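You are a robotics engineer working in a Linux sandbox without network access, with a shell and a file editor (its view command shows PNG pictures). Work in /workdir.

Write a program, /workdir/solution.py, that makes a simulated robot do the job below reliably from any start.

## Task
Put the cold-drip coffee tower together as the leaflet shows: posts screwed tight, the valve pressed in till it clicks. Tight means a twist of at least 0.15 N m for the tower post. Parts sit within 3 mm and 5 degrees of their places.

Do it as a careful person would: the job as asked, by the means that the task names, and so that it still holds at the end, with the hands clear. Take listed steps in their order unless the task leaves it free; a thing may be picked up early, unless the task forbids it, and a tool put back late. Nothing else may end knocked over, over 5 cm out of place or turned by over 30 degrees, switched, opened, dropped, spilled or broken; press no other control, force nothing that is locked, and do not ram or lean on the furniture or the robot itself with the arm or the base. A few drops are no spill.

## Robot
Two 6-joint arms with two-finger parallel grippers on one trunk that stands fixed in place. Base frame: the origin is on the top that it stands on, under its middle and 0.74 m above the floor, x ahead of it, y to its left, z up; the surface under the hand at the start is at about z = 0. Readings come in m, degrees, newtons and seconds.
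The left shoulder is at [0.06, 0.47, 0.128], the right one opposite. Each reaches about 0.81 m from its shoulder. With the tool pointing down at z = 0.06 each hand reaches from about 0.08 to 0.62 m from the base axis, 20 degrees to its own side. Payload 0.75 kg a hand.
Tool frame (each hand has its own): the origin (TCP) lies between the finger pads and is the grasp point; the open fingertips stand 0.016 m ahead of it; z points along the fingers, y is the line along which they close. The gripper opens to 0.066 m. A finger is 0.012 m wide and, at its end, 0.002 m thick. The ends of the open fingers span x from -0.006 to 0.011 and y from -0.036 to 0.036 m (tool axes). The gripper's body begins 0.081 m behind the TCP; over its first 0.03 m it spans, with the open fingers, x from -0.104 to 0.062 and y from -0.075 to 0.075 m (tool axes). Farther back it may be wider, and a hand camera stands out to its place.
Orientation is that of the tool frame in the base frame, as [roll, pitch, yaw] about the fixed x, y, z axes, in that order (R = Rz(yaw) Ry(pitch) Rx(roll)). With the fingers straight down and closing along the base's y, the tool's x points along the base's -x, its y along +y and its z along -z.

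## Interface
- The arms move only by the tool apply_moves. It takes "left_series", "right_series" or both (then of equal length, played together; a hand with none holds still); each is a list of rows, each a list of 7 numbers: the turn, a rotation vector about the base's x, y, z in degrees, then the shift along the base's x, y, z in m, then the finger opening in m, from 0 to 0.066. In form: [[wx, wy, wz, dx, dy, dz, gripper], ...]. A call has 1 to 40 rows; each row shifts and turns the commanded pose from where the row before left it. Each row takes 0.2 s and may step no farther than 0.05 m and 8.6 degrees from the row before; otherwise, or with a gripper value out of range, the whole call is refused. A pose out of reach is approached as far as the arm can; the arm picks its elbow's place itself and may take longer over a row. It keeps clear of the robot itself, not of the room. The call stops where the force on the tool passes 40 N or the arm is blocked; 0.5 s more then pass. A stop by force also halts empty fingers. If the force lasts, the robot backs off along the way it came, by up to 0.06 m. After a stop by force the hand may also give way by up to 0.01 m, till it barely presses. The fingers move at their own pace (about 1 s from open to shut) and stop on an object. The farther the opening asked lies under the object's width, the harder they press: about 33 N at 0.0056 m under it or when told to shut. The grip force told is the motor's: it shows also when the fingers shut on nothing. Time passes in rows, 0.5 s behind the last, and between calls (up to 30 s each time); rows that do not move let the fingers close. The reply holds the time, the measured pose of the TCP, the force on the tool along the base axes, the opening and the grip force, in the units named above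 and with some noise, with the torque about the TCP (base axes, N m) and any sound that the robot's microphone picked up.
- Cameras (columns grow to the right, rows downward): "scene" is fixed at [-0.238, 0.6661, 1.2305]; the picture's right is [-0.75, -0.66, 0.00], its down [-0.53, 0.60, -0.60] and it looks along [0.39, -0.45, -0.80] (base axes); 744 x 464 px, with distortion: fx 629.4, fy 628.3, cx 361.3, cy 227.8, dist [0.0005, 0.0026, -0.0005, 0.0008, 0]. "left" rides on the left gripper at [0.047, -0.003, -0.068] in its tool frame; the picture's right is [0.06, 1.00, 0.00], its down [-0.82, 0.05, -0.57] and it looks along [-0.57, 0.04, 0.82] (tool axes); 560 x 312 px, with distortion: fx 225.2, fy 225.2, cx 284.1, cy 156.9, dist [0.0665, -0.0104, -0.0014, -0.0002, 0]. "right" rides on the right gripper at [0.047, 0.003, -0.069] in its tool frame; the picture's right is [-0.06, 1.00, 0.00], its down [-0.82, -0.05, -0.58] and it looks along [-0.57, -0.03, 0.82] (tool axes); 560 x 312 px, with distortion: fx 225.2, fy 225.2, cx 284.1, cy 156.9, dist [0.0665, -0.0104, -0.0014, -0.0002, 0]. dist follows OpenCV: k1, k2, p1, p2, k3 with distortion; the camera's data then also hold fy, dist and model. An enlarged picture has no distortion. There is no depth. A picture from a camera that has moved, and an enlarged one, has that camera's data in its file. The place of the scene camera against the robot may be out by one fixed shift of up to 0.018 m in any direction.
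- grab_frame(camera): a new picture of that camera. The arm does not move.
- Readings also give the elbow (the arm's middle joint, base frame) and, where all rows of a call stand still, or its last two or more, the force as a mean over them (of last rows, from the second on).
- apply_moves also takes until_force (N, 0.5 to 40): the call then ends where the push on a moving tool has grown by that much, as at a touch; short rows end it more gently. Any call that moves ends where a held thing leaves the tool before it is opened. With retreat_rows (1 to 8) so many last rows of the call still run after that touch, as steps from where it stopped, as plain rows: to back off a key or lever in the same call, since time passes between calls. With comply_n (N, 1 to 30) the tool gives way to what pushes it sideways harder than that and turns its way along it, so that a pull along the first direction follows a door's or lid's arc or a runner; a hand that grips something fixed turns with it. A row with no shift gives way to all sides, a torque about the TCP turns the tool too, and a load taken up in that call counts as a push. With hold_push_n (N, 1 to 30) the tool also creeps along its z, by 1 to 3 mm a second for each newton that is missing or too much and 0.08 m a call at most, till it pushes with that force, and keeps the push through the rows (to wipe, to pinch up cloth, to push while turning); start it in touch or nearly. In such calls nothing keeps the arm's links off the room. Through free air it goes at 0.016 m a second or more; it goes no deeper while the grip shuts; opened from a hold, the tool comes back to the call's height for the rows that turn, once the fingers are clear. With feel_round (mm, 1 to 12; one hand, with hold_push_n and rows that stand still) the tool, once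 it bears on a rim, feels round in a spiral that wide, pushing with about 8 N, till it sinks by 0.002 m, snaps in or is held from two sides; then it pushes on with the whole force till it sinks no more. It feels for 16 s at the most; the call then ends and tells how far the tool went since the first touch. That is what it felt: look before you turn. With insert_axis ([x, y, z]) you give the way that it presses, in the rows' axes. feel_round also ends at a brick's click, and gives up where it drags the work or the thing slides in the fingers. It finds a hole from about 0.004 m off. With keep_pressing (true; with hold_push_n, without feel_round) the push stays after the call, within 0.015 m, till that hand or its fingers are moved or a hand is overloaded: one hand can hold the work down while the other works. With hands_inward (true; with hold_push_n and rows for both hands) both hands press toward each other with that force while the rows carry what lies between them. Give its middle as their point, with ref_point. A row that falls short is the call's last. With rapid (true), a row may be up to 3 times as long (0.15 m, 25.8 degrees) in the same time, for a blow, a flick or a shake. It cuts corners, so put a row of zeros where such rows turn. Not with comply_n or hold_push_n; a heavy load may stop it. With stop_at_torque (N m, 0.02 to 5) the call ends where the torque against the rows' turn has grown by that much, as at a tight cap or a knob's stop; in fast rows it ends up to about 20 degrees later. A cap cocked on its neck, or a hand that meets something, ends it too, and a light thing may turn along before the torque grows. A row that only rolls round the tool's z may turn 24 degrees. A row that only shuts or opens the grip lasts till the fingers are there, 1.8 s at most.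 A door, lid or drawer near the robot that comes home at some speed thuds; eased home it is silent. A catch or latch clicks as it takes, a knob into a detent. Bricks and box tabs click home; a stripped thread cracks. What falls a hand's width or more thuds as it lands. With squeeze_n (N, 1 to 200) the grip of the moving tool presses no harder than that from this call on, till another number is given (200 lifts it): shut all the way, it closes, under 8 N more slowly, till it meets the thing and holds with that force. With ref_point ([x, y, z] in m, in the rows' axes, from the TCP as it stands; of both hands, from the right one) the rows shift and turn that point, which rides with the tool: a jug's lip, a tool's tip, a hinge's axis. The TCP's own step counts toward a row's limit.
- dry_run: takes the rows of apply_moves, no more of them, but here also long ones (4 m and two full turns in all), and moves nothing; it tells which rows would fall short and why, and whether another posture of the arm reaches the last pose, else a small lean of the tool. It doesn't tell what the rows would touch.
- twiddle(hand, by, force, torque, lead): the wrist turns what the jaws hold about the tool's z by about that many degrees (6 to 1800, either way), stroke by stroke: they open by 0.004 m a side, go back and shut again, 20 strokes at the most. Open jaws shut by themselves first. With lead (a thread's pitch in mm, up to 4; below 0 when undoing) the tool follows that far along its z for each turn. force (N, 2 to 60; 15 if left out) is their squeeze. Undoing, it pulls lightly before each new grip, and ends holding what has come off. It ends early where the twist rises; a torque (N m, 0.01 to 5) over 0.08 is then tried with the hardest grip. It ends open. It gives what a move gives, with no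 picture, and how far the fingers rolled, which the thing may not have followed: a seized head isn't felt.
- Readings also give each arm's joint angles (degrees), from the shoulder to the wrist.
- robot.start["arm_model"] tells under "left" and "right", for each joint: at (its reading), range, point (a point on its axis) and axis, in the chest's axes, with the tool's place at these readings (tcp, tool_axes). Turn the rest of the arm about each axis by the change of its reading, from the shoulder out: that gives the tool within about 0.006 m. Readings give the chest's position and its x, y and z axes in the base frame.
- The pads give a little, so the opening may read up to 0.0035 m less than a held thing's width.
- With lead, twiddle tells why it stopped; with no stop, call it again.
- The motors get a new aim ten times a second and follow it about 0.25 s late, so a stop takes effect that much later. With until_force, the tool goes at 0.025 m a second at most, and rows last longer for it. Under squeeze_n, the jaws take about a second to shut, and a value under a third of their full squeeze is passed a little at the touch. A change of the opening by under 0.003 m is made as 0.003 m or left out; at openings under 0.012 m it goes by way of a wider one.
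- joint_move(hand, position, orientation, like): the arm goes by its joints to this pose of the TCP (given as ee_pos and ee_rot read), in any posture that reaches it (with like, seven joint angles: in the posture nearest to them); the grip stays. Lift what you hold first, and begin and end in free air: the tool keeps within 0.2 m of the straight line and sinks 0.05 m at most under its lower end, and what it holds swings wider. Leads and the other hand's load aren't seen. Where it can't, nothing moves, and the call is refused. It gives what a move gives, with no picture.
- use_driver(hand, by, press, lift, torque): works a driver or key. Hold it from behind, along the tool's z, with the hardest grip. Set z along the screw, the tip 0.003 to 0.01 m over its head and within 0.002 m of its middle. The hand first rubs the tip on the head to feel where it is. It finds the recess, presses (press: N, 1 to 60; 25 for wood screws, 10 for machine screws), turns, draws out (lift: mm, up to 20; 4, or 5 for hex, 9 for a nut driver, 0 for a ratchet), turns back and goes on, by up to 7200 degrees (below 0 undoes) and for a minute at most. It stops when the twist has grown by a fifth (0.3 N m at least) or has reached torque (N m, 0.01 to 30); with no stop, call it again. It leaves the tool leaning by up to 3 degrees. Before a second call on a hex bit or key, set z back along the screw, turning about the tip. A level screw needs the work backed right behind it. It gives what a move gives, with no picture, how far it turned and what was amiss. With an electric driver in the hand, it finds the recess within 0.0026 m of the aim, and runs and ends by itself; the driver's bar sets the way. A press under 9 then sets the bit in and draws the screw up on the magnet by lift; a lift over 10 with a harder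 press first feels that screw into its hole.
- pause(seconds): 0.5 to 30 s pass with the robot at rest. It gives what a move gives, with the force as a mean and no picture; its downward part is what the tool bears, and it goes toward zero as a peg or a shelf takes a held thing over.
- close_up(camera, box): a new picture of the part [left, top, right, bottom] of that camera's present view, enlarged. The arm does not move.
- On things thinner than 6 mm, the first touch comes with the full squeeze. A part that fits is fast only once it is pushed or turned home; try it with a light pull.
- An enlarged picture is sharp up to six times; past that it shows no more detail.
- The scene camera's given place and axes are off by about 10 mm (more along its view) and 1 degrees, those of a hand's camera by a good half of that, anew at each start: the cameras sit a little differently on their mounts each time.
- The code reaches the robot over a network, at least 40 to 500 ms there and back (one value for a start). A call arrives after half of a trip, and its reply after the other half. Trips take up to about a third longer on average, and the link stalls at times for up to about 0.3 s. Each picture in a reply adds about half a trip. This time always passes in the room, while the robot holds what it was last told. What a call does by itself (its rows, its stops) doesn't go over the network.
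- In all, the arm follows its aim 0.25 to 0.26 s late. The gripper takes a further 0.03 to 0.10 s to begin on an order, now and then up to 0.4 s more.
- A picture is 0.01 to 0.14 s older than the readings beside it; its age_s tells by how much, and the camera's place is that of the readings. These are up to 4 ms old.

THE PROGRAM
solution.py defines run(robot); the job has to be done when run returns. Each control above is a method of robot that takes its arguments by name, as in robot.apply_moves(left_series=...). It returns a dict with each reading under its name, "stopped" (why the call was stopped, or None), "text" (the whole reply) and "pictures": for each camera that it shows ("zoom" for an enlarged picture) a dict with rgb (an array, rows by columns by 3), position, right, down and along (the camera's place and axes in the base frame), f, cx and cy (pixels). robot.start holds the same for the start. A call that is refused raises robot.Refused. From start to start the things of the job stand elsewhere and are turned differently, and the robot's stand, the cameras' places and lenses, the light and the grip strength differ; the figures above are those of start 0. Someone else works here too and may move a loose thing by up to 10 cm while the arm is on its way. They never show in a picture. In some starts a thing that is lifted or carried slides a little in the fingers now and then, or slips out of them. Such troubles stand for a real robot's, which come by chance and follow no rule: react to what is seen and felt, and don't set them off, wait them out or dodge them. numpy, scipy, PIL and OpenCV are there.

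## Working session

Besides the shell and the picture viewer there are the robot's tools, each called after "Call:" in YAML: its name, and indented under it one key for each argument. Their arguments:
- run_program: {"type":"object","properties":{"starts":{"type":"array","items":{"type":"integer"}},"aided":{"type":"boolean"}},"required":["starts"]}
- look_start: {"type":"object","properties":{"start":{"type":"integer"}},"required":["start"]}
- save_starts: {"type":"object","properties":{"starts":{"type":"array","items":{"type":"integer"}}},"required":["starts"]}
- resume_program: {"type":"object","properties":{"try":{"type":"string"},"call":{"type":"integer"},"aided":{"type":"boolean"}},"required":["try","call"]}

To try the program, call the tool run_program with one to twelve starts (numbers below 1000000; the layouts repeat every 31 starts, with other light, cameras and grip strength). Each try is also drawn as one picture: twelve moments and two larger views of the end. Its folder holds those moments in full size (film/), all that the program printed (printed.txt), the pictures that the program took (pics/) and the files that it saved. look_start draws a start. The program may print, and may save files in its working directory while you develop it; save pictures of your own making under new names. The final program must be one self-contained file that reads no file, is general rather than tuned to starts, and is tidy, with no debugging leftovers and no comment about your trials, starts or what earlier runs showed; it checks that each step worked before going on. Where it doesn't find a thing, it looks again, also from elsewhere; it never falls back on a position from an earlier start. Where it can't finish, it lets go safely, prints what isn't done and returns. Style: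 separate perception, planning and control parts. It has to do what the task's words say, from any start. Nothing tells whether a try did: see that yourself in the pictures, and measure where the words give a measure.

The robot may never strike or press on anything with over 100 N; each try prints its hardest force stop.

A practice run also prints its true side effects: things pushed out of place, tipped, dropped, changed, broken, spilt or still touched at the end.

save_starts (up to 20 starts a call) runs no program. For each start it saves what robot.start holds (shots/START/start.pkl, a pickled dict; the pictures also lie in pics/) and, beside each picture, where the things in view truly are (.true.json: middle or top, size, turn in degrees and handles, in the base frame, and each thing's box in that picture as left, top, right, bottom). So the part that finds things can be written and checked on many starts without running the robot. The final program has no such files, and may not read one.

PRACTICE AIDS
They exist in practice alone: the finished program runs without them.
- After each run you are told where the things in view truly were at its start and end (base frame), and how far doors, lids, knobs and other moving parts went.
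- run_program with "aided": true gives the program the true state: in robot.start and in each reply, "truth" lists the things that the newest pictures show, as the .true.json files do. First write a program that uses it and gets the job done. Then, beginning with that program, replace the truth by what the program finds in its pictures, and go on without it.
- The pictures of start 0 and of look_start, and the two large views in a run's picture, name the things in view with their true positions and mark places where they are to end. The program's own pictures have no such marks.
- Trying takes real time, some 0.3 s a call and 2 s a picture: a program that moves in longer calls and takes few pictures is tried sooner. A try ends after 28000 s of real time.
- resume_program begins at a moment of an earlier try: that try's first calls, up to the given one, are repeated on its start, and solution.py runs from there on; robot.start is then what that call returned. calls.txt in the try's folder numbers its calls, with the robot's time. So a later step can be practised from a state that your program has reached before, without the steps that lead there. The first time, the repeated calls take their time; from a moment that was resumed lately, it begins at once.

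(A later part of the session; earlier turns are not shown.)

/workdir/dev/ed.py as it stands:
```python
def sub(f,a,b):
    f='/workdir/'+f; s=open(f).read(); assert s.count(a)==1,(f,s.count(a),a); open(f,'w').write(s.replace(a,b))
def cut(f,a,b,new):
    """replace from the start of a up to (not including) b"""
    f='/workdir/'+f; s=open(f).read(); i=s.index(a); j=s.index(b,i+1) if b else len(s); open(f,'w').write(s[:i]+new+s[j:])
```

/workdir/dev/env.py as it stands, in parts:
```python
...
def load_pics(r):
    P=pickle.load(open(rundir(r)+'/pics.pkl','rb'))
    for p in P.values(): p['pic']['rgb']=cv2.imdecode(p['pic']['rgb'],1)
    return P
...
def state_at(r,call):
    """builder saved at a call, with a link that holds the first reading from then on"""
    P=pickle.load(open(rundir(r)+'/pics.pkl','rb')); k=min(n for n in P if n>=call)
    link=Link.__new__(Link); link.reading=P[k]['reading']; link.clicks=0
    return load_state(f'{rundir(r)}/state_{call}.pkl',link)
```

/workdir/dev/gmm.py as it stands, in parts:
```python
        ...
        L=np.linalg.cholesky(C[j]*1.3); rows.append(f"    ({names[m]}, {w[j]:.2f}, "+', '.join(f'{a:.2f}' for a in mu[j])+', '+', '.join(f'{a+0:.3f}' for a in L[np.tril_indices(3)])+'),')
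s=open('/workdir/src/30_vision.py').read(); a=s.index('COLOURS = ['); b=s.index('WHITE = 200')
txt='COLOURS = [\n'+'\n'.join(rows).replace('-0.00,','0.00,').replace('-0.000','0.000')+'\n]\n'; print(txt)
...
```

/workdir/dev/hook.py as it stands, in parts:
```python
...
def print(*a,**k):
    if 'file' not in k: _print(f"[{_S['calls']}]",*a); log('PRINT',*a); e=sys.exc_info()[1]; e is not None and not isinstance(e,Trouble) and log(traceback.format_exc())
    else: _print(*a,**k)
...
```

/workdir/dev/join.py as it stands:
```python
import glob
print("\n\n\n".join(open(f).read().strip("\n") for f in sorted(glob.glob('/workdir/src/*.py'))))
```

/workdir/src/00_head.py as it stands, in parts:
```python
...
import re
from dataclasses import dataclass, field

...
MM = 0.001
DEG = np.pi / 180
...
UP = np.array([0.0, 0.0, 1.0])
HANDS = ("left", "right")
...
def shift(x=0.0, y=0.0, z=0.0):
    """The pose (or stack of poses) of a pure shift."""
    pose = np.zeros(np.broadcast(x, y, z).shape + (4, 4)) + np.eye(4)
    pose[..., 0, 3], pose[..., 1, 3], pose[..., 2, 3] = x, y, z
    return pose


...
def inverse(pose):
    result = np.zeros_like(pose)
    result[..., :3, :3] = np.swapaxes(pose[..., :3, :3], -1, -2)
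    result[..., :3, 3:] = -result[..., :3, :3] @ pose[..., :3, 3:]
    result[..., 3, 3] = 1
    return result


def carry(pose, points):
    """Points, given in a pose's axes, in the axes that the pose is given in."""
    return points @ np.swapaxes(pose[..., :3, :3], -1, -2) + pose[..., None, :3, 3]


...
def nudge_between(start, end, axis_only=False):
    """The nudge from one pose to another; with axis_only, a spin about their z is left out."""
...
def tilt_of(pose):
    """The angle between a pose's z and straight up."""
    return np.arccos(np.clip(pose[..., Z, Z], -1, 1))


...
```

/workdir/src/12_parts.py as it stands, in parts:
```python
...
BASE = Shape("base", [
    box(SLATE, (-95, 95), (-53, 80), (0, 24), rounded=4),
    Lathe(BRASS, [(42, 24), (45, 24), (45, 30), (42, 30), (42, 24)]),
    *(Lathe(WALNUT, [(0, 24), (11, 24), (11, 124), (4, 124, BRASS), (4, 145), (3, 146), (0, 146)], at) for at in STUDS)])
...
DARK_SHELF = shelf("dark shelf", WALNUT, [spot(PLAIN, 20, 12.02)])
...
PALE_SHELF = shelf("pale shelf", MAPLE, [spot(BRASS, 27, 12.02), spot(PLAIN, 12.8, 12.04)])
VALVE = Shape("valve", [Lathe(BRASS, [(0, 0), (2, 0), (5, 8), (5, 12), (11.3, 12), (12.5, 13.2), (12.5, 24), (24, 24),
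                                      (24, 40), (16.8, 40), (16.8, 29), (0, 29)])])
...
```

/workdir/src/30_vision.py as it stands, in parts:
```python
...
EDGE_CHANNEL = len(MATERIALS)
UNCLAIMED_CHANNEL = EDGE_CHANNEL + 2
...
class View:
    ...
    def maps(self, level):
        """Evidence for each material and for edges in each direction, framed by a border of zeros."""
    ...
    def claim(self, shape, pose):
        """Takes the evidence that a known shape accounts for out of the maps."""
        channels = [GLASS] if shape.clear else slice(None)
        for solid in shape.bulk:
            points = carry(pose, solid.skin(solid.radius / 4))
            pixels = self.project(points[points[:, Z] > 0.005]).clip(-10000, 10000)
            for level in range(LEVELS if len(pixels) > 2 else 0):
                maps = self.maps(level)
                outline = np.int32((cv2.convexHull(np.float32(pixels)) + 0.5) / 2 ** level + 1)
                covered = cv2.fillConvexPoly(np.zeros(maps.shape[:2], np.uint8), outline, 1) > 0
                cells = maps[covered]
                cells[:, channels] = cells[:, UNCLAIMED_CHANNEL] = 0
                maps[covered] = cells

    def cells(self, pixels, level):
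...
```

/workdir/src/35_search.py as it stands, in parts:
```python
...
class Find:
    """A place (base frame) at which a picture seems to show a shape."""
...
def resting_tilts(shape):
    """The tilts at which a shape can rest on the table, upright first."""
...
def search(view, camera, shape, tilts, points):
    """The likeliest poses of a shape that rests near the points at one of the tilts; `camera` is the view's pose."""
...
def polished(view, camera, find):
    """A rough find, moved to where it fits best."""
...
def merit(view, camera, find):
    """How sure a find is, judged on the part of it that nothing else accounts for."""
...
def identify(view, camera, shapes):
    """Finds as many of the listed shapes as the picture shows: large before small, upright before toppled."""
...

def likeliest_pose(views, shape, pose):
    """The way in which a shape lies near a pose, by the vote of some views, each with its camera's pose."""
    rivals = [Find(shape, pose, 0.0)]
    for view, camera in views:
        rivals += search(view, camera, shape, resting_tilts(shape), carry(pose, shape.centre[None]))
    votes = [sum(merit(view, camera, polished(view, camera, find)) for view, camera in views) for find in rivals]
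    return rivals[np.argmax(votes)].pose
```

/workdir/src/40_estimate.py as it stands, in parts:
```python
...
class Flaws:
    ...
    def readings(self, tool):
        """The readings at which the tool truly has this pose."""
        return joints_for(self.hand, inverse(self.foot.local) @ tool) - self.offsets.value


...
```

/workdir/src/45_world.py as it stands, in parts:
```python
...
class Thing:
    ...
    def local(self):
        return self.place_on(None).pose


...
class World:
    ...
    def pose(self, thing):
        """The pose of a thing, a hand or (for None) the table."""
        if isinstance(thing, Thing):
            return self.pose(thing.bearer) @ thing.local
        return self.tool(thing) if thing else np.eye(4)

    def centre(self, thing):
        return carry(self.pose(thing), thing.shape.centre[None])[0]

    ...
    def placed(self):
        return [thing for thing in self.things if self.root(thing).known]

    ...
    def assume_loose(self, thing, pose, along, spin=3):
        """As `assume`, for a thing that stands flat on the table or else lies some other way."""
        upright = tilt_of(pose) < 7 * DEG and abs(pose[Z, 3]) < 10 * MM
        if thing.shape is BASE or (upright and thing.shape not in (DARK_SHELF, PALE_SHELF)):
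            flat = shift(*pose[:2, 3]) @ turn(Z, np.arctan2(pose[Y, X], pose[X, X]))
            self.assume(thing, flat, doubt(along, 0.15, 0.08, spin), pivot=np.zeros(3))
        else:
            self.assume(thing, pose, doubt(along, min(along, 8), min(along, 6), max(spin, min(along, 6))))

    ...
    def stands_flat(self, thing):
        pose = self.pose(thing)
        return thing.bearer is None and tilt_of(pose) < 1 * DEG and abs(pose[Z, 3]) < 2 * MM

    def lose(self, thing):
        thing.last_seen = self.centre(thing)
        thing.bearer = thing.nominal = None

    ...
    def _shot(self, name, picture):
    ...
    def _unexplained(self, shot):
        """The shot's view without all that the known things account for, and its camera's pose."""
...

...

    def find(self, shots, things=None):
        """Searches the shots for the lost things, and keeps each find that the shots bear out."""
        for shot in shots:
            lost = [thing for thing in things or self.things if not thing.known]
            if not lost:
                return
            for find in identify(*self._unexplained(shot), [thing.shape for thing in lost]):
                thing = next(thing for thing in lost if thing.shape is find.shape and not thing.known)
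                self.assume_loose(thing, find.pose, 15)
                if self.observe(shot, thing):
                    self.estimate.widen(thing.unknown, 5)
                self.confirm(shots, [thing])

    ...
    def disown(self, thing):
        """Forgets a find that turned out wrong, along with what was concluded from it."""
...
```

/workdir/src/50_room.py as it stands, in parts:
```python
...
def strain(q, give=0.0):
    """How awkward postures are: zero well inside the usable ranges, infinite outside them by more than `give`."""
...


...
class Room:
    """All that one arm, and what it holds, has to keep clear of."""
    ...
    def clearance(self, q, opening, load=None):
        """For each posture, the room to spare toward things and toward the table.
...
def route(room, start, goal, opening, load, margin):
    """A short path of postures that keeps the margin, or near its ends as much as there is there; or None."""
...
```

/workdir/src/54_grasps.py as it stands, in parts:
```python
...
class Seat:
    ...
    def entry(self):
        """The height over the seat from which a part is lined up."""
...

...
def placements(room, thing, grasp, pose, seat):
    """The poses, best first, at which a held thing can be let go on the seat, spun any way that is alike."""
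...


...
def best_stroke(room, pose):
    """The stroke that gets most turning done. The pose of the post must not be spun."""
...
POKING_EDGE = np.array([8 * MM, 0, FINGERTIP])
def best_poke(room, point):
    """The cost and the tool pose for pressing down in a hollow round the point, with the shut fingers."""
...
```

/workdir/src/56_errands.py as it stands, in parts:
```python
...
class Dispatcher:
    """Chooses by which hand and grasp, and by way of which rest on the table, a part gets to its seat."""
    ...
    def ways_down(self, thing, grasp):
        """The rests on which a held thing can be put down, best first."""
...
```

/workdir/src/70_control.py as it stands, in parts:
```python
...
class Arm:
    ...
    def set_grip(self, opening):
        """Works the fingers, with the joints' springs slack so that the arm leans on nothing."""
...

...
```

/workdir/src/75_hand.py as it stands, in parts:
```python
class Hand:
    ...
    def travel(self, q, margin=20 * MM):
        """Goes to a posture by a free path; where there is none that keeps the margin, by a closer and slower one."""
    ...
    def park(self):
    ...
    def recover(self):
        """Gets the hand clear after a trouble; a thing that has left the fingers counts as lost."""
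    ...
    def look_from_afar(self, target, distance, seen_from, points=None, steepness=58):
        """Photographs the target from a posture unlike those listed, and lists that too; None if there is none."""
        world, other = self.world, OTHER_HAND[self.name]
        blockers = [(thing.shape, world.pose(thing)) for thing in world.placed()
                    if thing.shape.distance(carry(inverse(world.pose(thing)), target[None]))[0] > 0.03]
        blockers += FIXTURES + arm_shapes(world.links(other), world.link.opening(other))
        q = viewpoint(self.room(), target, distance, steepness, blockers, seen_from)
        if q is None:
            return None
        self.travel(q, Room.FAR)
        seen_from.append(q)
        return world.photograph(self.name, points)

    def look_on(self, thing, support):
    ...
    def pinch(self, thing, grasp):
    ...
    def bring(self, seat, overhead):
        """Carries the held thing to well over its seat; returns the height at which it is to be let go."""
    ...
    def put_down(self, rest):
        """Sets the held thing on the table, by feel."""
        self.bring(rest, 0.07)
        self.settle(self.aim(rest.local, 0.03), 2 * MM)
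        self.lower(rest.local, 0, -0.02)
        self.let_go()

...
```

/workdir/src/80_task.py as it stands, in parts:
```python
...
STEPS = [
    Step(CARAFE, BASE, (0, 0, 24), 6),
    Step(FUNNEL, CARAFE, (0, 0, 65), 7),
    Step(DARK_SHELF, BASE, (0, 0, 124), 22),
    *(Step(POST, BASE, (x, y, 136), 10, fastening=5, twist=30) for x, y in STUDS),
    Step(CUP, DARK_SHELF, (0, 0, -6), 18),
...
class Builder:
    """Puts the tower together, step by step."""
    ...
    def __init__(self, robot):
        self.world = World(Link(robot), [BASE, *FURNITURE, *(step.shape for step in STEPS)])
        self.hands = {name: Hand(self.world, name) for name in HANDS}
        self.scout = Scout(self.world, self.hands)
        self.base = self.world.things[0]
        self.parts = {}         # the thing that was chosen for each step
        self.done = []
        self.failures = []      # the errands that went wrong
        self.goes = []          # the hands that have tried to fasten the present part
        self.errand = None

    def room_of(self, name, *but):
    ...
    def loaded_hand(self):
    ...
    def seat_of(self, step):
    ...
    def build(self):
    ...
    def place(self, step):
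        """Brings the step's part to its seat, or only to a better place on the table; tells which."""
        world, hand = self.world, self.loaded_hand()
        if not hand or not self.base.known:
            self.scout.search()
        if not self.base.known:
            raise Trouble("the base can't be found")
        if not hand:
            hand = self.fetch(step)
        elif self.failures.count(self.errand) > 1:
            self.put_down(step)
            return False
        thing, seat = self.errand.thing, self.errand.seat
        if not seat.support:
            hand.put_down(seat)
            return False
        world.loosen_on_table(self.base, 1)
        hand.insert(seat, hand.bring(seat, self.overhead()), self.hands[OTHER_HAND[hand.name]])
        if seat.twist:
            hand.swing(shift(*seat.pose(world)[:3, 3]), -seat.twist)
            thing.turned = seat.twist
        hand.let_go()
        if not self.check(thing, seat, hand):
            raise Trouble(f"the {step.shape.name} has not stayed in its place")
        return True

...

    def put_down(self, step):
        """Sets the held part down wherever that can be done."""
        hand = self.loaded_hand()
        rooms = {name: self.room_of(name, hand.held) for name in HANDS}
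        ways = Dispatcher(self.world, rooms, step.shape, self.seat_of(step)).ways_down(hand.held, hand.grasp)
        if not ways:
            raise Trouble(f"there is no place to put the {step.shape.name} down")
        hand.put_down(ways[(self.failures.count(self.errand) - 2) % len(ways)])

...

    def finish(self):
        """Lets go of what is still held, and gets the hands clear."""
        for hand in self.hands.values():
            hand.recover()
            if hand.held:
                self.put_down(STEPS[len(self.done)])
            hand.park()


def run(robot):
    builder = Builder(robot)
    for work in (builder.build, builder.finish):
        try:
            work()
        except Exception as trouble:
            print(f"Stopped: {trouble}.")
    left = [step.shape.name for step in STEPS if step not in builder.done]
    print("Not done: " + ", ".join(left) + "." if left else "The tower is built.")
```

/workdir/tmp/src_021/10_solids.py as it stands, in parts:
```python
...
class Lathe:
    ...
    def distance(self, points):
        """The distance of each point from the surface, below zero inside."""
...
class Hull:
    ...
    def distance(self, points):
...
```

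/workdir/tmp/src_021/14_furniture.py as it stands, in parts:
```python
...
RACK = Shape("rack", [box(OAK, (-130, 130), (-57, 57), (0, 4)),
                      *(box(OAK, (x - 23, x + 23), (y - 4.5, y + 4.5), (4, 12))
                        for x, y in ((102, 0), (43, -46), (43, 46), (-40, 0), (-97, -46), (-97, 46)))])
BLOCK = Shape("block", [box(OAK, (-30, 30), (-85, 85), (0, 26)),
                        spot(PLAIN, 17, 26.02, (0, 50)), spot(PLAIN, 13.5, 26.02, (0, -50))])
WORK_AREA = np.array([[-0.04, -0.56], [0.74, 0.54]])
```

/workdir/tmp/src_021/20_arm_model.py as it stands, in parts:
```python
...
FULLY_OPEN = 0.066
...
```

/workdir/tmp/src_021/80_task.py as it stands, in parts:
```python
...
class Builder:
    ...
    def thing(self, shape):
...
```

```bash
cd /workdir && cat > tmp/e.py <<'E'
exec(open('/workdir/dev/ed.py').read())
sub('src/14_furniture.py','''WORK_AREA =''','''# The things that a part may come to lie on, with the heights at which its underside is then.
BEARERS = {RACK: [8 * MM], BLOCK: [15 * MM, 26 * MM], BASE: [24 * MM], DARK_SHELF: [14 * MM], PALE_SHELF: [20 * MM]}
WORK_AREA =''')
sub('src/30_vision.py','''        """Takes the evidence that a known shape accounts for out of the maps."""
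''','''        """Takes the evidence that a known shape accounts for out of the maps, but not what lies on top of it."""
''')
sub('src/30_vision.py','''                covered = cv2.fillConvexPoly(np.zeros(maps.shape[:2], np.uint8), outline, 1) > 0
''','''                covered = cv2.fillConvexPoly(np.zeros(maps.shape[:2], np.uint8), outline, 1) > 0
                if shape in BEARERS:
                    foreign = np.delete(maps[..., :EDGE_CHANNEL], solid.materials, axis=2).max(axis=2)
                    covered &= ~ndimage.binary_opening(foreign > maps[..., solid.materials].max(axis=2) + 20)
''')
cut('src/35_search.py','def likeliest_pose',None,'''def likeliest_pose(views, shape, pose, floors):
    """How a shape lies near a pose, on one of the floors, by the vote of some views with their cameras' poses."""
    rivals = [Find(shape, pose, 0.0)]
    for (view, camera), floor in itertools.product(views, floors):
        finds = search(view, shift(z=-floor) @ camera, shape, resting_tilts(shape), carry(pose, shape.centre[None]))
        rivals += [Find(shape, shift(z=floor) @ find.pose, find.score) for find in finds]
    votes = [sum(merit(view, camera, polished(view, camera, find)) for view, camera in views) for find in rivals]
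    return rivals[np.argmax(votes)].pose
''')
cut('src/45_world.py','        pose = self.pose(thing)\n        self.disown(thing)','    def find(','''        pose, centre, floors = self.pose(thing), self.centre(thing), [0]
        self.disown(thing)
        for other in self.placed():
            if not other.bearer and other.shape.distance(carry(inverse(self.pose(other)), centre[None]))[0] < 0.04:
                floors += BEARERS.get(other.shape, [])
        views = [self._unexplained(shot) for shot in shots]
        self.assume_loose(thing, likeliest_pose(views, thing.shape, pose, floors), 8)

''')
sub('src/45_world.py','''abs(pose[Z, 3]) < 10 * MM''','''abs(pose[Z, 3]) < 7 * MM''') if 0 else None
sub('src/75_hand.py','''        self.travel(q, Room.FAR)
''','''        self.travel(q, Room.FAR)
        if self.arm.opening < 0.05:
            self.arm.set_grip(FULLY_OPEN)
''')
E
python3 tmp/e.py; cat > tmp/p.py <<'E'
exec(open('/workdir/dev/env.py').read())
P=load_pics('025_start15'); b=state_at('025_start15',142); w=b.world
t=[t for t in w.things if t.shape is DARK_SHELF][0]; w.lose(t)
for n in (150,154,156,159):
    p=P[n]; w.link.reading=p['reading']; s=w._shot(p['name'],p['pic']); t0=time.time(); v,c=w._unexplained(s)
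    print(n,[(carry(f.pose,f.shape.centre[None])[0].round(3),round(tilt_of(f.pose)/DEG),round(f.score,2)) for f in identify(v,c,[DARK_SHELF])],round(time.time()-t0,1))
    if n==150: cv2.imwrite('/workdir/tmp/a.png',np.hstack([cv2.resize((v.maps(1)[...,k].clip(0,100)*2.5).astype(np.uint8),(500,320)) for k in (UNCLAIMED_CHANNEL,WALNUT)]))
E
python3 tmp/p.py; cat tmp/rep.txt | tail -2;  sed -n 1,200p src/70_control.py
```

```text
150 [(array([0.31, 0.34, 0.01]), 9, np.float64(0.94))] 2.5
154 [(array([0.31, 0.34, 0.02]), 9, np.float64(0.92))] 4.7
156 [(array([0.31, 0.34, 0.02]), 13, np.float64(0.96))] 2.3
159 [(array([0.31, 0.34, 0.02]), 8, np.float64(0.9))] 1.1
024/ 8 off [ 1. -1.  0.] rot [-0.  -0.   0.1] res rms 1.0 max 1.4 cup7 Y 108 N 0 gated 0 misfit 4.6 lost [] 49s
024/ 9 off [-0. -1.  0.] rot [-0.1  0.  -0.1] res rms 0.8 max 1.5 cup7 Y 98 N 2 gated 2 misfit 4.4 lost [] 63s
# ======================================================================================
# CONTROL
# ======================================================================================

class Interrupted(Trouble):
    """The robot ended a move early."""


class Lag:
    """How far each joint stays behind its command: droop under weight, plus friction either way.

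    A small Kalman filter per joint corrects both terms from every move in free air.
    """
    DROOP = np.array([0, -2.9, -0.9, 0, -9.0, 0]) * DEG
    FRICTION = np.array([0.15, 0.3, 0.36, 0.06, 0.1, 0.03]) * DEG
    LOADED_FRICTION = np.array([0, 1.45, 0, 0, 0, 0]) * DEG
    NOISE = 0.14 * DEG

    def __init__(self, hand):
        self.hand = hand
        self.correction = np.zeros((6, 2))
        self.spread = np.array([np.diag([0.4 * DEG, 0.3 * friction + 0.02 * DEG]) ** 2 for friction in self.FRICTION])

    def at(self, q, sides):
        levers = gravity_levers(link_poses(self.hand, q))
        friction = self.FRICTION + self.LOADED_FRICTION * np.abs(levers) + self.correction[:, 1]
        return self.DROOP * levers + self.correction[:, 0] + sides * np.maximum(friction, 0)

    def learn(self, q, sides, aim, travel):
        self.spread[:, 0, 0] += (0.07 * DEG) ** 2 + (0.1 * DEG) ** 2 * min(travel / (10 * DEG), 9)
        self.spread[:, 1, 1] += (0.03 * self.FRICTION) ** 2
        weights = np.stack([np.ones(6), sides], axis=1)
        pull = np.einsum("jab,jb->ja", self.spread, weights)
        gain = pull / (np.sum(pull * weights, axis=1) + self.NOISE ** 2)[:, None]
        self.correction += gain * np.clip(aim - q - self.at(q, sides), -DEG, DEG)[:, None]
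        self.spread -= gain[:, :, None] * pull[:, None, :]


class Arm:
    """Moves one arm along paths of joint readings, and works its gripper."""
    REVERSAL = 0.04 * DEG

    def __init__(self, link, hand):
        self.link, self.hand = link, hand
        self.lag = Lag(hand)
        self.sides = np.zeros(6)
        self.grip = FULLY_OPEN
        self.aim = self.q

    @property
    def q(self):
        return self.link.joints(self.hand)

    @property
    def opening(self):
        return self.link.opening(self.hand)

    @property
    def push(self):
        """The force with which the tool presses down; the joints' friction adds up to 5 N."""
        return self.link.reading[self.hand + "_force"][Z]

    @property
    def twist(self):
        """The torque with which the wrist rolls forward."""
        return -self.link.tool(self.hand)[:3, Z] @ self.link.reading[self.hand + "_ft_torque"]

    def take_over(self):
        """Gives the arm one absolute command, so that its commanded pose is known from here on."""
        aim = self.q + self.lag.at(self.q, 0)
        tool = tool_pose(self.hand, aim)
        angles = Rotation.from_matrix(tool[:3, :3]).as_euler("xyz", degrees=True)
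        self.link.call("joint_move", hand=self.hand, position=tool[:3, 3].tolist(), orientation=angles.tolist())
        self.aim, self.sides = aim, np.zeros(6)

    def follow(self, legs, speed, free=True):
        """Moves along each leg's waypoints, easing at its end. A move that may touch something is not `free`."""
        q = start = self.q
        aims = []
        for leg in legs:
            for target in self._timed(np.vstack([q, leg]), speed):
                self.sides = np.clip(self.sides + (target - q) / self.REVERSAL, -1, 1)
                aims.append(target + self.lag.at(target, self.sides))
                q = target
        self.command(aims + aims[-1:])
        if free:
            self.lag.learn(self.q, self.sides, self.aim, np.abs(q - start)[:WRIST_ROLL].max())

    def strain_toward(self, q):
        """Moves the aim on by a small step, without easing off first."""
        self.command([q + self.lag.at(q, self.sides)] * 2)

    def roll(self, angle):
        """Turns the wrist alone, which may go faster than other turns."""
        count = int(abs(angle) / (20 * DEG)) + 1
        shares = np.minimum(np.arange(1, count + 2) / count, 1)
        self.command(self.aim + np.outer(shares * angle, np.eye(6)[WRIST_ROLL]), row_turn=21 * DEG)

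        """Works the fingers, with the joints' springs slack so that the arm leans on nothing."""
        self.grip, self.sides = float(np.clip(opening, 0, FULLY_OPEN)), np.zeros(6)
        self.command([self.q + self.lag.at(self.q, self.sides)] * 3)

    def command(self, aims, row_turn=8.5 * DEG):
        """Sends one row for each aim."""
        aims = np.clip(aims, JOINT_RANGE[:, 0] + 1.5 * DEG, JOINT_RANGE[:, 1] - 0.5 * DEG)
        tools = tool_pose(self.hand, np.vstack([self.aim, aims]))
        rows = []
        for before, after in zip(tools, tools[1:]):
            step = nudge_between(before, after) * (not np.array_equal(before, after))
            count = int(max(length(step[:3]) / 0.049, length(step[3:]) / row_turn)) + 1
            rows += [[*(step[3:] / DEG / count).tolist(), *(step[:3] / count).tolist(), self.grip]] * count
        self.aim = aims[-1]
        for first in range(0, len(rows), 40):
            reply = self.link.call("apply_moves", **{self.hand + "_series": rows[first:first + 40]})
            if reply["stopped"] or "out of reach" in reply["text"]:
                self.aim, self.sides = self.q, np.zeros(6)
                raise Interrupted(reply["stopped"] or "a pose was out of reach")

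    def _timed(self, path, speed):
        """The path cut into rows of 0.2 s, starting and ending gently."""
        fine = np.vstack([path[:1]] + [np.linspace(a, b, int(np.abs(b - a).max() / (4 * DEG)) + 2)[1:]
                                       for a, b in zip(path, path[1:])])
        tools = tool_pose(self.hand, fine)
        steps = np.array([nudge_between(a, b) for a, b in zip(tools, tools[1:])])
        travel = np.max([length(steps[:, :3]), 0.3 * length(steps[:, 3:]),
                         0.25 * np.abs(np.diff(fine, axis=0)).max(axis=1)], axis=0)
        reached = np.concatenate([[0], np.cumsum(travel + 1e-9)])
        count = int(reached[-1] / (0.2 * speed)) + 1
        count += min(count - 1, 3)
        pace = np.minimum(np.minimum(np.arange(count), np.arange(count)[::-1]) + 1, 4)
        marks = reached[-1] * np.cumsum(pace) / pace.sum()
        return np.stack([np.interp(marks, reached, joint) for joint in fine.T], axis=1)


class Link:
    """The connection to the robot; it keeps the newest readings."""

    def __init__(self, robot):
        self.robot, self.reading = robot, robot.start
        self.clicks = 0

    def call(self, control, **arguments):
        try:
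            reply = getattr(self.robot, control)(**arguments)
        except self.robot.Refused as refusal:
            raise Trouble(f"{control} was refused: {refusal}") from refusal
        if "clock" in reply:
            self.reading = reply
            self.clicks += bool(re.search("heard:.*(snap|click)", reply["text"]))
        return reply

    def close_up(self, camera, box):
        return self.call("close_up", camera=camera, box=box)["pictures"]["zoom"]

    def opening(self, hand):
        return self.reading[hand + "_gripper_width"]

    def tool(self, hand):
        rotation = Rotation.from_euler("xyz", self.reading[hand + "_ee_rot"], degrees=True)
        return frame(rotation.as_matrix(), self.reading[hand + "_ee_pos"])

    def joints(self, hand):
        """The joint angles, worked out from the tool's pose, which is read more finely."""
        mirror = np.array([-1, 1, 1, -1, 1, -1]) if hand == "left" else 1
        coarse = np.delete(self.reading[hand + "_joint angles"], 2) * DEG * mirror
        fine = joints_for(hand, self.tool(hand))
        return fine if np.all(np.abs(fine - coarse) < DEG) else coarse
```

```bash
cd /workdir && grep -n "PRINT" runs/025_start14/log.txt | cut -c1-120; n=$(grep -n "set down" runs/025_start14/log.txt | head -1 | cut -d: -f1); sed -n "$((n-8)),$((n+3))p" runs/025_start14/log.txt | cut -c1-180; ls runs/025_start14/state_* | xargs -n1 basename | tr '\n' ' '; grep -n "PRINT" runs/025_start19/log.txt | cut -c1-120
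```

```text
391:[246 427s 524] PRINT dark shelf: the dark shelf doesn't go into its place
563:[358 582s 717] PRINT dark shelf: the dark shelf doesn't go into its place
570:[364 586s 727] PRINT dark shelf: the dark shelf can't be set down as it is held
576:[369 590s 737] PRINT dark shelf: the dark shelf can't be set down as it is held
582:[374 595s 746] PRINT dark shelf: the dark shelf can't be set down as it is held
588:[379 600s 757] PRINT dark shelf: the dark shelf can't be set down as it is held
594:[384 605s 769] PRINT dark shelf: the dark shelf can't be set down as it is held
600:[389 610s 780] PRINT dark shelf: the dark shelf can't be set down as it is held
606:[394 615s 789] PRINT dark shelf: the dark shelf can't be set down as it is held
607:[394 615s 789] PRINT Stopped: the dark shelf could not be put in its place.
610:[395 620s 794] PRINT Stopped: the dark shelf can't be set down as it is held.
611:[395 620s 794] PRINT Not done: dark shelf, post, post, post, cup, filter stone, sprinkler dish, pale shelf, valve, f
612:[395 620s 794] PRINT real 794s, in calls 591s, calls 395, cwd /workdir/runs/025_start14
[358 582s 717]       glide  [0.  0.3 3.4] [-0.  -0.1  0. ] F [0.9, -2.1, 0.5] T [0.18, 0.07, 0.01] z 169.7
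[358 582s 717] PRINT dark shelf: the dark shelf doesn't go into its place
[358 582s 717] STATE recover
[359 583s 718]       grip 0 -> 54.1 32.9
[360 586s 720]       glide  [-0.1  0.1 -2.3] [ 0.1  0.1 -0.2] F [-3.9, 11.8, -5.3] T [-0.1, -0.04, 0.02] z 198.8
[364 586s 726]    shot scene f1217 1.5s base:Y 0.67/0.41/4, dark s:? 0.90/0.33/81, pale s:Y 0.97/1.00/0, post:Y 0.96/1.00/1, post:Y 0.95/1.00/1, post:Y 0.93/1.00/1, filter:Y 0.89/0
[364 586s 726]    verify True  err[ 3.2 -7.5  0. ] tilt 0.1/0
[364 586s 727]   PUT DOWN [248.6 103.3]
[364 586s 727] PRINT dark shelf: the dark shelf can't be set down as it is held
[364 586s 727] STATE recover
[365 590s 730]       grip 0 -> 54.1 32.9
[369 590s 735]    shot scene f1217 0.9s base:Y 0.69/0.40/3, dark s:? 0.88/0.32/63, pale s:Y 0.97/1.00/0, post:Y 0.96/1.00/1, post:Y 0.95/1.00/1, post:Y 0.94/1.00/2, filter:Y 0.90/0
state_100.pkl state_128.pkl state_246.pkl state_33.pkl state_358.pkl state_364.pkl state_369.pkl state_374.pkl state_379.pkl state_384.pkl state_389.pkl 242:[160 277s 341] PRINT carafe: the carafe doesn't go into its place
586:[392 558s 664] PRINT dark shelf: the dark shelf doesn't go into its place
742:[498 669s 810] PRINT dark shelf: the dark shelf doesn't go into its place
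749:[506 673s 822] PRINT dark shelf: the dark shelf can't be set down as it is held
756:[514 682s 838] PRINT dark shelf: the dark shelf can't be set down as it is held
762:[521 689s 852] PRINT dark shelf: the dark shelf can't be set down as it is held
768:[528 696s 865] PRINT dark shelf: the dark shelf can't be set down as it is held
774:[535 702s 880] PRINT dark shelf: the dark shelf can't be set down as it is held
780:[542 709s 895] PRINT dark shelf: the dark shelf can't be set down as it is held
786:[549 716s 908] PRINT dark shelf: the dark shelf can't be set down as it is held
787:[549 716s 908] PRINT Stopped: the dark shelf could not be put in its place.
790:[550 722s 916] PRINT Stopped: the dark shelf can't be set down as it is held.
791:[550 722s 916] PRINT Not done: dark shelf, post, post, post, cup, filter stone, sprinkler dish, pale shelf, valve, f
792:[550 722s 916] PRINT real 916s, in calls 729s, calls 550, cwd /workdir/runs/025_start19
```

```bash
cd /workdir && cat > tmp/p.py <<'E'
exec(open('/workdir/dev/env.py').read())
b=state_at('025_start14',364); w=b.world; hand=b.loaded_hand(); t=hand.held; step=STEPS[len(b.done)]
print(hand.name,hand.grasp,nudge_between(inverse(hand.grasp.tool),t.local)*[1e3,1e3,1e3,57,57,57])
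rooms={n:b.room_of(n,t) for n in HANDS}
ways=Dispatcher(w,rooms,step.shape,b.seat_of(step)).ways_down(t,hand.grasp); print(len(ways))
for r in ways[:4]:
    room=hand.room(caution=.4); G=placements(room,t,hand.grasp,r.pose(w),r)
    T=r.pose(w)@inverse(t.local); q=hand.flaws.readings(T[None])
    print(r.local[:3,3],len(G),np.array(room.clearance(q,hand.grasp.release))[:,0]*1000,strain(q))
    for g in G[:1]:
        hs=np.linspace(max(.07-g[2,3],r.depth+.02),r.depth+.01,8); tools=shift(z=hs)@g@inverse(t.local); goal=hand.flaws.readings(tools[0])
        R=hand.room(); load=(t.shape,t.local)
        print(np.array(R.clearance(np.array([hand.arm.q,goal]),hand.arm.opening,load))*1000,[route(R,hand.arm.q,goal,hand.arm.opening,load,m) is not None for m in (.02,.011,.005)])
E
python3 tmp/p.py
```

```text
left Grasp(pinch=Pinch(height=8, width=56, reach=4, at=(-26, 0), yaws=(0, 180), cost=0.2, on_pad=2), lean=10, yaw=0) [-0.27  0.3  -5.03 -0.99 -3.4  -0.15]
8
[0.25 0.1  0.  ] 0 [22.45 -1.3 ] [0.]
[0.22 0.14 0.  ] 0 [29.43 -1.3 ] [0.]
[0.22 0.1  0.  ] 0 [40.  -1.3] [0.]
[0.23 0.1  0.  ] 0 [24.82 -1.3 ] [0.]
```

```bash
cd /workdir && grep -n "dataclass" src/00_head.py; cat > tmp/e.py <<'E'
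exec(open('/workdir/dev/ed.py').read())
sub('src/75_hand.py','''        self.bring(rest, 0.07)
''','''        self.bring(replace(rest, drops=(0, 4 * MM, 8 * MM)), 0.07)
''')
sub('src/00_head.py','dataclass, field','dataclass, field, replace')
sub('src/80_task.py','''            self.put_down(step)
            return False
''','''            self.put_down(step, self.failures.count(self.errand) - 2)
            return False
''')
sub('src/80_task.py','''    def put_down(self, step):
        """Sets the held part down wherever that can be done."""''','''    def put_down(self, step, attempt):
        """Sets the held part down on the table, at another place with each attempt."""''')
sub('src/80_task.py','''ways[(self.failures.count(self.errand) - 2) % len(ways)]''','''ways[attempt % len(ways)]''')
cut('src/80_task.py','    def finish(',None,'''    def finish(self):
        """Lets go of what is still held, and gets the hands clear."""
        for hand, attempt in itertools.product(self.hands.values(), range(3)):
            try:
                if hand.held or not hand.parked:
                    hand.recover()
                if hand.held:
                    self.put_down(STEPS[len(self.done)], attempt)
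                hand.park()
            except Exception as trouble:
                print(f"{hand.name} hand: {trouble}")


def run(robot):
    builder = Builder(robot)
    try:
        builder.build()
    except Exception as trouble:
        print(f"Stopped: {trouble}.")
    builder.finish()
    left = [step.shape.name for step in STEPS if step not in builder.done]
    print("Not done: " + ", ".join(left) + "." if left else "The tower is built.")
''')
E
python3 tmp/e.py; cat dev/hook.py | cut -c1-190; cat dev/mk.sh
```

```text
16:from dataclasses import dataclass, field
# ---------------- development hook (not part of the final program)
import pickle,time,io,os,traceback,sys
np.set_printoptions(precision=1,suppress=True,linewidth=200)
_T0=time.time(); _LOG=open('log.txt','w'); _S=dict(calls=0,clock=0,truth={},shots=0,world=None,rec=[],tcall=0,pics={})
def log(*a): print(f"[{_S['calls']} {_S['clock']:.0f}s {time.time()-_T0:.0f}]",*a,file=_LOG,flush=True)
_N={'coffee tower base':BASE,'coffee carafe':CARAFE,'carafe funnel':FUNNEL,'dark tower shelf':DARK_SHELF,'pale tower shelf':PALE_SHELF,'grounds cup':CUP,'filter stone':STONE,'sprinkler dish'
_call=Link.call
def _c(self,control,**k):
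    t=time.time(); _S['calls']+=1
    r=_call(self,control,**k); _S['tcall']+=time.time()-t
    _S['clock']=r.get('clock',_S['clock'])
    if r.get('truth'):
        _S['truth']=r['truth']; tr=_S.setdefault('tr',{}); w=_S['world']
        held=[t.shape for t in w.things if t.bearer in HANDS] if w else []
        for t in r['truth']:
            if 'centre' not in t: continue
            c=np.array(t['centre']); L=tr.setdefault(t['name'],[]); nmax=3 if t['name']=='tower post' else 1
            d=[length(c-x) for x in L]
            if not L or (len(L)<nmax and min(d)>.02): L.append(c); continue
            k=int(np.argmin(d))
            if nmax>1 and min(d)>.003:
                seen=[np.array(u['centre']) for u in r['truth'] if u['name']==t['name']]; free=[j for j in range(len(L)) if min(length(L[j]-x) for x in seen)>.003]
                if free: k=min(free,key=lambda j:d[j])
            if d[k]>.003:
                if _N.get(t['name']) not in held: log('MOVED',t['name'],L[k]*1000,'->',c*1000,'tilt',t.get('tilt'),'yaw',t.get('yaw'))
                L[k]=c
    extra=[l for l in r['text'].split('\n') if l and not l.startswith(('clock','left','right','chest'))] if control!='close_up' else []
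    if 'out of reach' in r['text']: extra=[r['text'][:400]]
    if r['stopped'] or extra: log('   REPLY',control,r['stopped'],extra)
    return r
Link.call=_c
_cmd=Arm.command
def _cm(self,aims,**o):
    try: _cmd(self,aims,**o)
    finally:
        r=self.link.reading; h=self.hand
        _S['rec'].append(dict(call=_S['calls'],hand=h,aim=self.aim.copy(),q=self.q.copy(),sides=self.sides.copy(),rows=len(aims),grip=self.grip,opening=self.opening,force=r[h+'_force'],torqu
Arm.command=_cm
def _terr(w,t):
    c=carry(w.pose(t),t.shape.centre[None])[0]; e=[(length(c-u['centre']),u) for u in _S['truth'] if _N.get(u['name']) is t.shape]
    if not e: return ''
    u=min(e,key=lambda x:x[0])[1]; return f"err{(c-u['centre'])*1000} tilt {tilt_of(w.pose(t))/DEG:.1f}/{u['tilt']}"
_ms=match_shape
def match_shape(*a):
    m=_ms(*a); _S['match']=m; _S['args']=a; return m
_ob=World._observe
def _o(self,shot,thing):
    _S['match']=None; _S['misfit']=None; v=_ob(self,shot,thing); m=_S['match']
    if m is not None and shot.n in _S['pics']:
        a=_S['args']; _S['pics'][shot.n]['obs'].append(dict(shape=a[1].name,guess=a[2],spread=a[3],blockers=[(s.name,T) for s,T in a[4]],pose=m.pose,verdict=v,held=thing.bearer in HANDS,supp
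    if m is not None: shot.__dict__.setdefault('notes',[]).append((thing.shape,m.pose,v,f"{thing.shape.name[:6]}:{ {True:'Y',False:'N',None:'?'}[v]} {m.support:.2f}/{m.share:.2f}"+(f"/{_S['m
    return v
World._observe=_o
_add=Estimate.add
def _a(self,s,limit):
    r=_add(self,s,limit); _S['misfit']=s.misfit; return r
Estimate.add=_a
def _draw(w,shot):
    notes=shot.__dict__.get('notes',[]); v=shot.view; k=1 if v.size[0]>700 else 1.5
    im=cv2.resize(v.rgb[:,:,::-1],None,fx=k,fy=k,interpolation=cv2.INTER_CUBIC)
    for s,T,ok,_ in notes:
        e,_=visible_edges(v,s,T,[],6)
        for u in v.project(carry(T,e.points)): cv2.circle(im,tuple(int(round(a*8)) for a in (u+.5)*k-.5),6,{True:(0,255,0),False:(0,0,255),None:(255,0,255)}[ok],-1,cv2.LINE_AA,3)
    cv2.imwrite(f"v{shot.n:03d}_{shot.name}.jpg",im)
_sh=World._shot
def _s(self,name,pic):
    s=_sh(self,name,pic); s.n=_S['calls']; _S['world']=self
    _S['pics'][s.n]=dict(name=name,pic={**pic,'rgb':cv2.imencode('.png',pic['rgb'])[1]},white=s.view.white,reading={k:v for k,v in self.link.reading.items() if k!='pictures'},truth=_S['truth
    return s
World._shot=_s
_rv=World.review
def _r(self,shot,first=()):
    n=len(shot.__dict__.get('notes',[])); t=time.time(); v=_rv(self,shot,first)
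    log('   shot',shot.name,f'f{shot.view.focal:.0f} {time.time()-t:.1f}s',', '.join(x[3] for x in shot.__dict__.get('notes',[])[n:]),'|',*[_terr(self,t) for t in list(first)[:1]]); _draw(se
World.review=_r
_of=World.observe_fingers
def _f(self,shot):
    _S['misfit']=None; v=_of(self,shot); m=_S['match']; log('   fingers',v,m and round(m.support,2),_S['misfit'] and round(_S['misfit'])); return v
World.observe_fingers=_f
def _wrap(cls,name,after=None,before=None):
    f=getattr(cls,name)
    def g(self,*a,**k):
        if before: before(self,*a,**k)
        r=f(self,*a,**k)
        if after: after(self,r,*a,**k)
        return r
    setattr(cls,name,g)
def _things(w):
    for t in w.things: log('     ',t.shape.name,carry(w.pose(t),t.shape.centre[None])[0]*1000 if w.root(t).known else 'LOST',_terr(w,t) if w.root(t).known else '')
_wrap(World,'find',lambda w,r,*a,**k:log('find; lost:',[t.shape.name for t in w.lost()]))
_wrap(World,'disown',before=lambda w,t:log('DISOWN',t.shape.name))
def _tb(): return [(*t['centre'][:2],t['yaw']) for t in _S['truth'] if t['name']=='coffee tower base']
def _gl(h,r,tool,speed=0,free=True):
    e=nudge_between(tool,h.tool); R=h.world.link.reading; log('      glide','' if free else 'touch',e[:3]*1000,e[3:]/DEG,'F',R[h.name+'_force'],'T',R[h.name+'_ft_torque'],'z %.1f'%(h.tool[2,
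_wrap(Hand,'glide',_gl)
_wrap(Hand,'travel',lambda h,r,q,*a:log('      travel',h.name,q/DEG,'err',(tool_pose(h.name,h.arm.q)-tool_pose(h.name,q))[:3,3]*1000))
_wrap(Hand,'take',lambda h,r,t,g:log('  taken, opening',h.arm.opening),lambda h,t,g:log('  take',h.name,t.shape.name,g.pinch.height,g.pinch.at,'lean',g.lean,'yaw',g.yaw))
def _ins(h,r,*a):
    e=nudge_between(inverse(h.grasp.tool)@shift(*h.grasp.point),h.held.local@shift(*h.grasp.point),h.held.shape.round); log('  in hand',e[:3]*1000,e[3:]/DEG)
_wrap(Hand,'inspect',_ins)
_wrap(Hand,'lower',lambda h,r,g,*a:log('  lowered to %.1f'%(h.height_over(g)*1000)))
_wrap(Hand,'swing',lambda h,r,ax,a:log('      swing %.0f twist %.3f'%(a/DEG,h.arm.twist),'base',_tb(),'F',h.world.link.reading[h.name+'_force'],'off',(inverse(ax)@h.tool@shift(z=.008))[:3,3]
_wrap(Hand,'screw',before=lambda h,p,k,*a:log('  screw',h.name,'entry',k.entry.lean,'pinch',k.grasp.pinch.height,'lean',k.grasp.lean,'back %.0f sweep %.0f'%(k.back/DEG,k.sweep/DEG)))
_wrap(Hand,'press',before=lambda h,t,p,T:log('  press',h.name,'slant %.0f'%(180-tilt_of(T)/DEG)))
_wrap(Builder,'screw',before=lambda b,t,*a:save_state(b,'screw'))
_wrap(Builder,'press',before=lambda b,t:save_state(b,'press'))
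_wrap(Arm,'set_grip',lambda a,r,o,**k:log('      grip',round(o*1000,1),'->',a.opening*1000,a.link.reading[a.hand+'_grasp_force']))
class _P(pickle.Pickler):
    def persistent_id(s,o):
        if isinstance(o,Link): return 'link'
        if isinstance(o,(type,Shape)):
            for k,v in globals().items():
                if v is o and (isinstance(o,Shape) or o.__module__==Link.__module__): return k
def save_state(b,tag):
    buf=io.BytesIO(); _P(buf).dump(b); open(f"state_{_S['calls']}.pkl",'wb').write(buf.getvalue()); log('STATE',tag)
def load_state(path,link):
    class U(pickle.Unpickler):
        def persistent_load(s,k): return link if k=='link' else globals()[k]
    _S['calls']=int(path.split('_')[-1][:-4]); return U(io.BytesIO(path_bytes(path))).load()
def path_bytes(p): return open(p,'rb').read()
def _sv(b,r,*a):
    w=b.world; _S['truth']=w.link.robot.start.get('truth',[]); _things(w)
    for h in HANDS: log(h,'offsets',w.flaws[h].offsets.value/DEG,'foot',w.flaws[h].foot.unknown.value*1000,'cam',w.cameras[h].unknown.value*1000)
_wrap(Scout,'survey',_sv)
_wrap(Builder,'recover',before=lambda b,step:save_state(b,'recover'))
_wrap(Scout,'search',lambda s,r:log('search done; missing',[t.shape.name for t in s.missing()]) if _S.pop('srch',0) else 0,lambda s:(log('SEARCH',[t.shape.name for t in s.missing()]),_S.upda
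_wrap(World,'lose',before=lambda w,t:log('LOSE',t.shape.name))
def _ck(b,r,t,seat,*a):
    e=nudge_between(seat.pose(b.world),b.world.pose(t),t.shape.round) if t.known else np.zeros(6); log('  CHECK',t.shape.name,r,e[:3]*1000,e[3:]/DEG)
_wrap(Builder,'check',_ck)
_wrap(Arm,'strain_toward',lambda a,r,q:log('      strain',(tool_pose(a.hand,a.q)-tool_pose(a.hand,q))[:3,3]*1000,a.link.reading[a.hand+'_force']))
def _tk(seat,r,w,t,drop=0):
    e=nudge_between(seat.pose(w),w.pose(t),t.shape.round); log('   takes',r,e[:3]*1000,e[3:]/DEG,'drop',drop)
_wrap(Seat,'takes',_tk)
_wrap(Dispatcher,'errand',lambda d,e,*a:log('  errand %.1f'%e.cost,e.hand,e.grasp.lean,'direct' if e.seat.support else f'RELAY {e.seat.local[:2,3]}'))
_wrap(Hand,'look_on',lambda h,r,t,s:log('  LOOKED ON',_terr(h.world,t),'support',_terr(h.world,s)),lambda h,t,s:log('  look on',_terr(h.world,t)))
_wrap(World,'reconsider',lambda w,r,sh,t:log('RECONSIDERED',t.shape.name,_terr(w,t)),lambda w,sh,t:log('reconsider',_terr(w,t)))
_wrap(World,'verify',lambda w,r,sh,t:log('   verify' if r and w.root(t).unknown is _S['u'] else '   VERIFY',r,'' if w.root(t).unknown is _S['u'] else 'FOLLOWED',_terr(w,w.root(t))),lambda w,
_wrap(Hand,'put_down',before=lambda h,r:log('  PUT DOWN',r.local[:2,3]*1000))
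_print=print
def print(*a,**k):
    if 'file' not in k: _print(f"[{_S['calls']}]",*a); log('PRINT',*a); e=sys.exc_info()[1]; e is not None and not isinstance(e,Trouble) and log(traceback.format_exc())
    else: _print(*a,**k)
_wrap(Builder,'install',before=lambda b,step:save_state(b,f'step {STEPS.index(step)} {step.shape.name}'))
_run=run
def run(robot):
    try: (globals().get('dev_run') or _run)(robot)
    except Exception: log(traceback.format_exc()); print(traceback.format_exc()[-700:])
    finally:
        pickle.dump(_S['rec'],open('rec.pkl','wb')); pickle.dump(_S['pics'],open('pics.pkl','wb')); print(f"real {time.time()-_T0:.0f}s, in calls {_S['tcall']:.0f}s, calls {_S['calls']}, cwd
#!/bin/bash
# mk.sh [extra dev files...] : development build; mk.sh final : clean build
cd /workdir
if [ "$1" = final ]; then python3 dev/join.py > solution.py; else (python3 dev/join.py; cat dev/hook.py "$@") > solution.py; fi
python3 -m py_compile solution.py && wc -l solution.py
```

```bash
cd /workdir && sed -i "s/_wrap(Hand,'swing',lambda h,r,ax,a:/_wrap(Hand,'swing',lambda h,r,ax,a,*k:/; s/_wrap(Hand,'press',before=lambda h,t,p,T:/_wrap(Hand,'press',before=lambda h,t,T:/" dev/hook.py && cat > tmp/p.py <<'E'
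exec(open('/workdir/dev/env.py').read())
for run,call in (('025_start3',957),):
    b=state_at(run,call); w=b.world
    valve=[t for t in w.things if t.shape is VALVE][0]
    pt=carry(w.pose(valve),0.029*UP[None])[0]
    for name in HANDS:
        c,T=best_poke(b.room_of(name),pt); print(name,c,180-tilt_of(T)/DEG,(carry(T,POKING_EDGE[None])[0]-pt)*1000)
b=state_at('025_start13',578); w=b.world
post=b.parts[STEPS[len(b.done)]]; axis=shift(*w.pose(post)[:3,3])
for name in HANDS:
    s=best_stroke(b.room_of(name),axis); print(name,s.entry.lean,s.grasp.lean,s.grasp.pinch.height,s.back/DEG,s.sweep/DEG,s.cost)
E
python3 tmp/p.py 2>&1 | tail; sed -i 's/^        self.failures = \[\]  /        self.failures = []  /' src/80_task.py; dev/mk.sh
```

```text
left 2.323000429083582 40.0 [0. 0. 0.]
right 1.9847982672803768 35.00000000000003 [0. 0. 0.]
left 30 25 74 29.999999999999996 59.99999999999999 7.942356749434063
right 40 45 74 50.0 100.0 6.412297231358977
3000 solution.py
```

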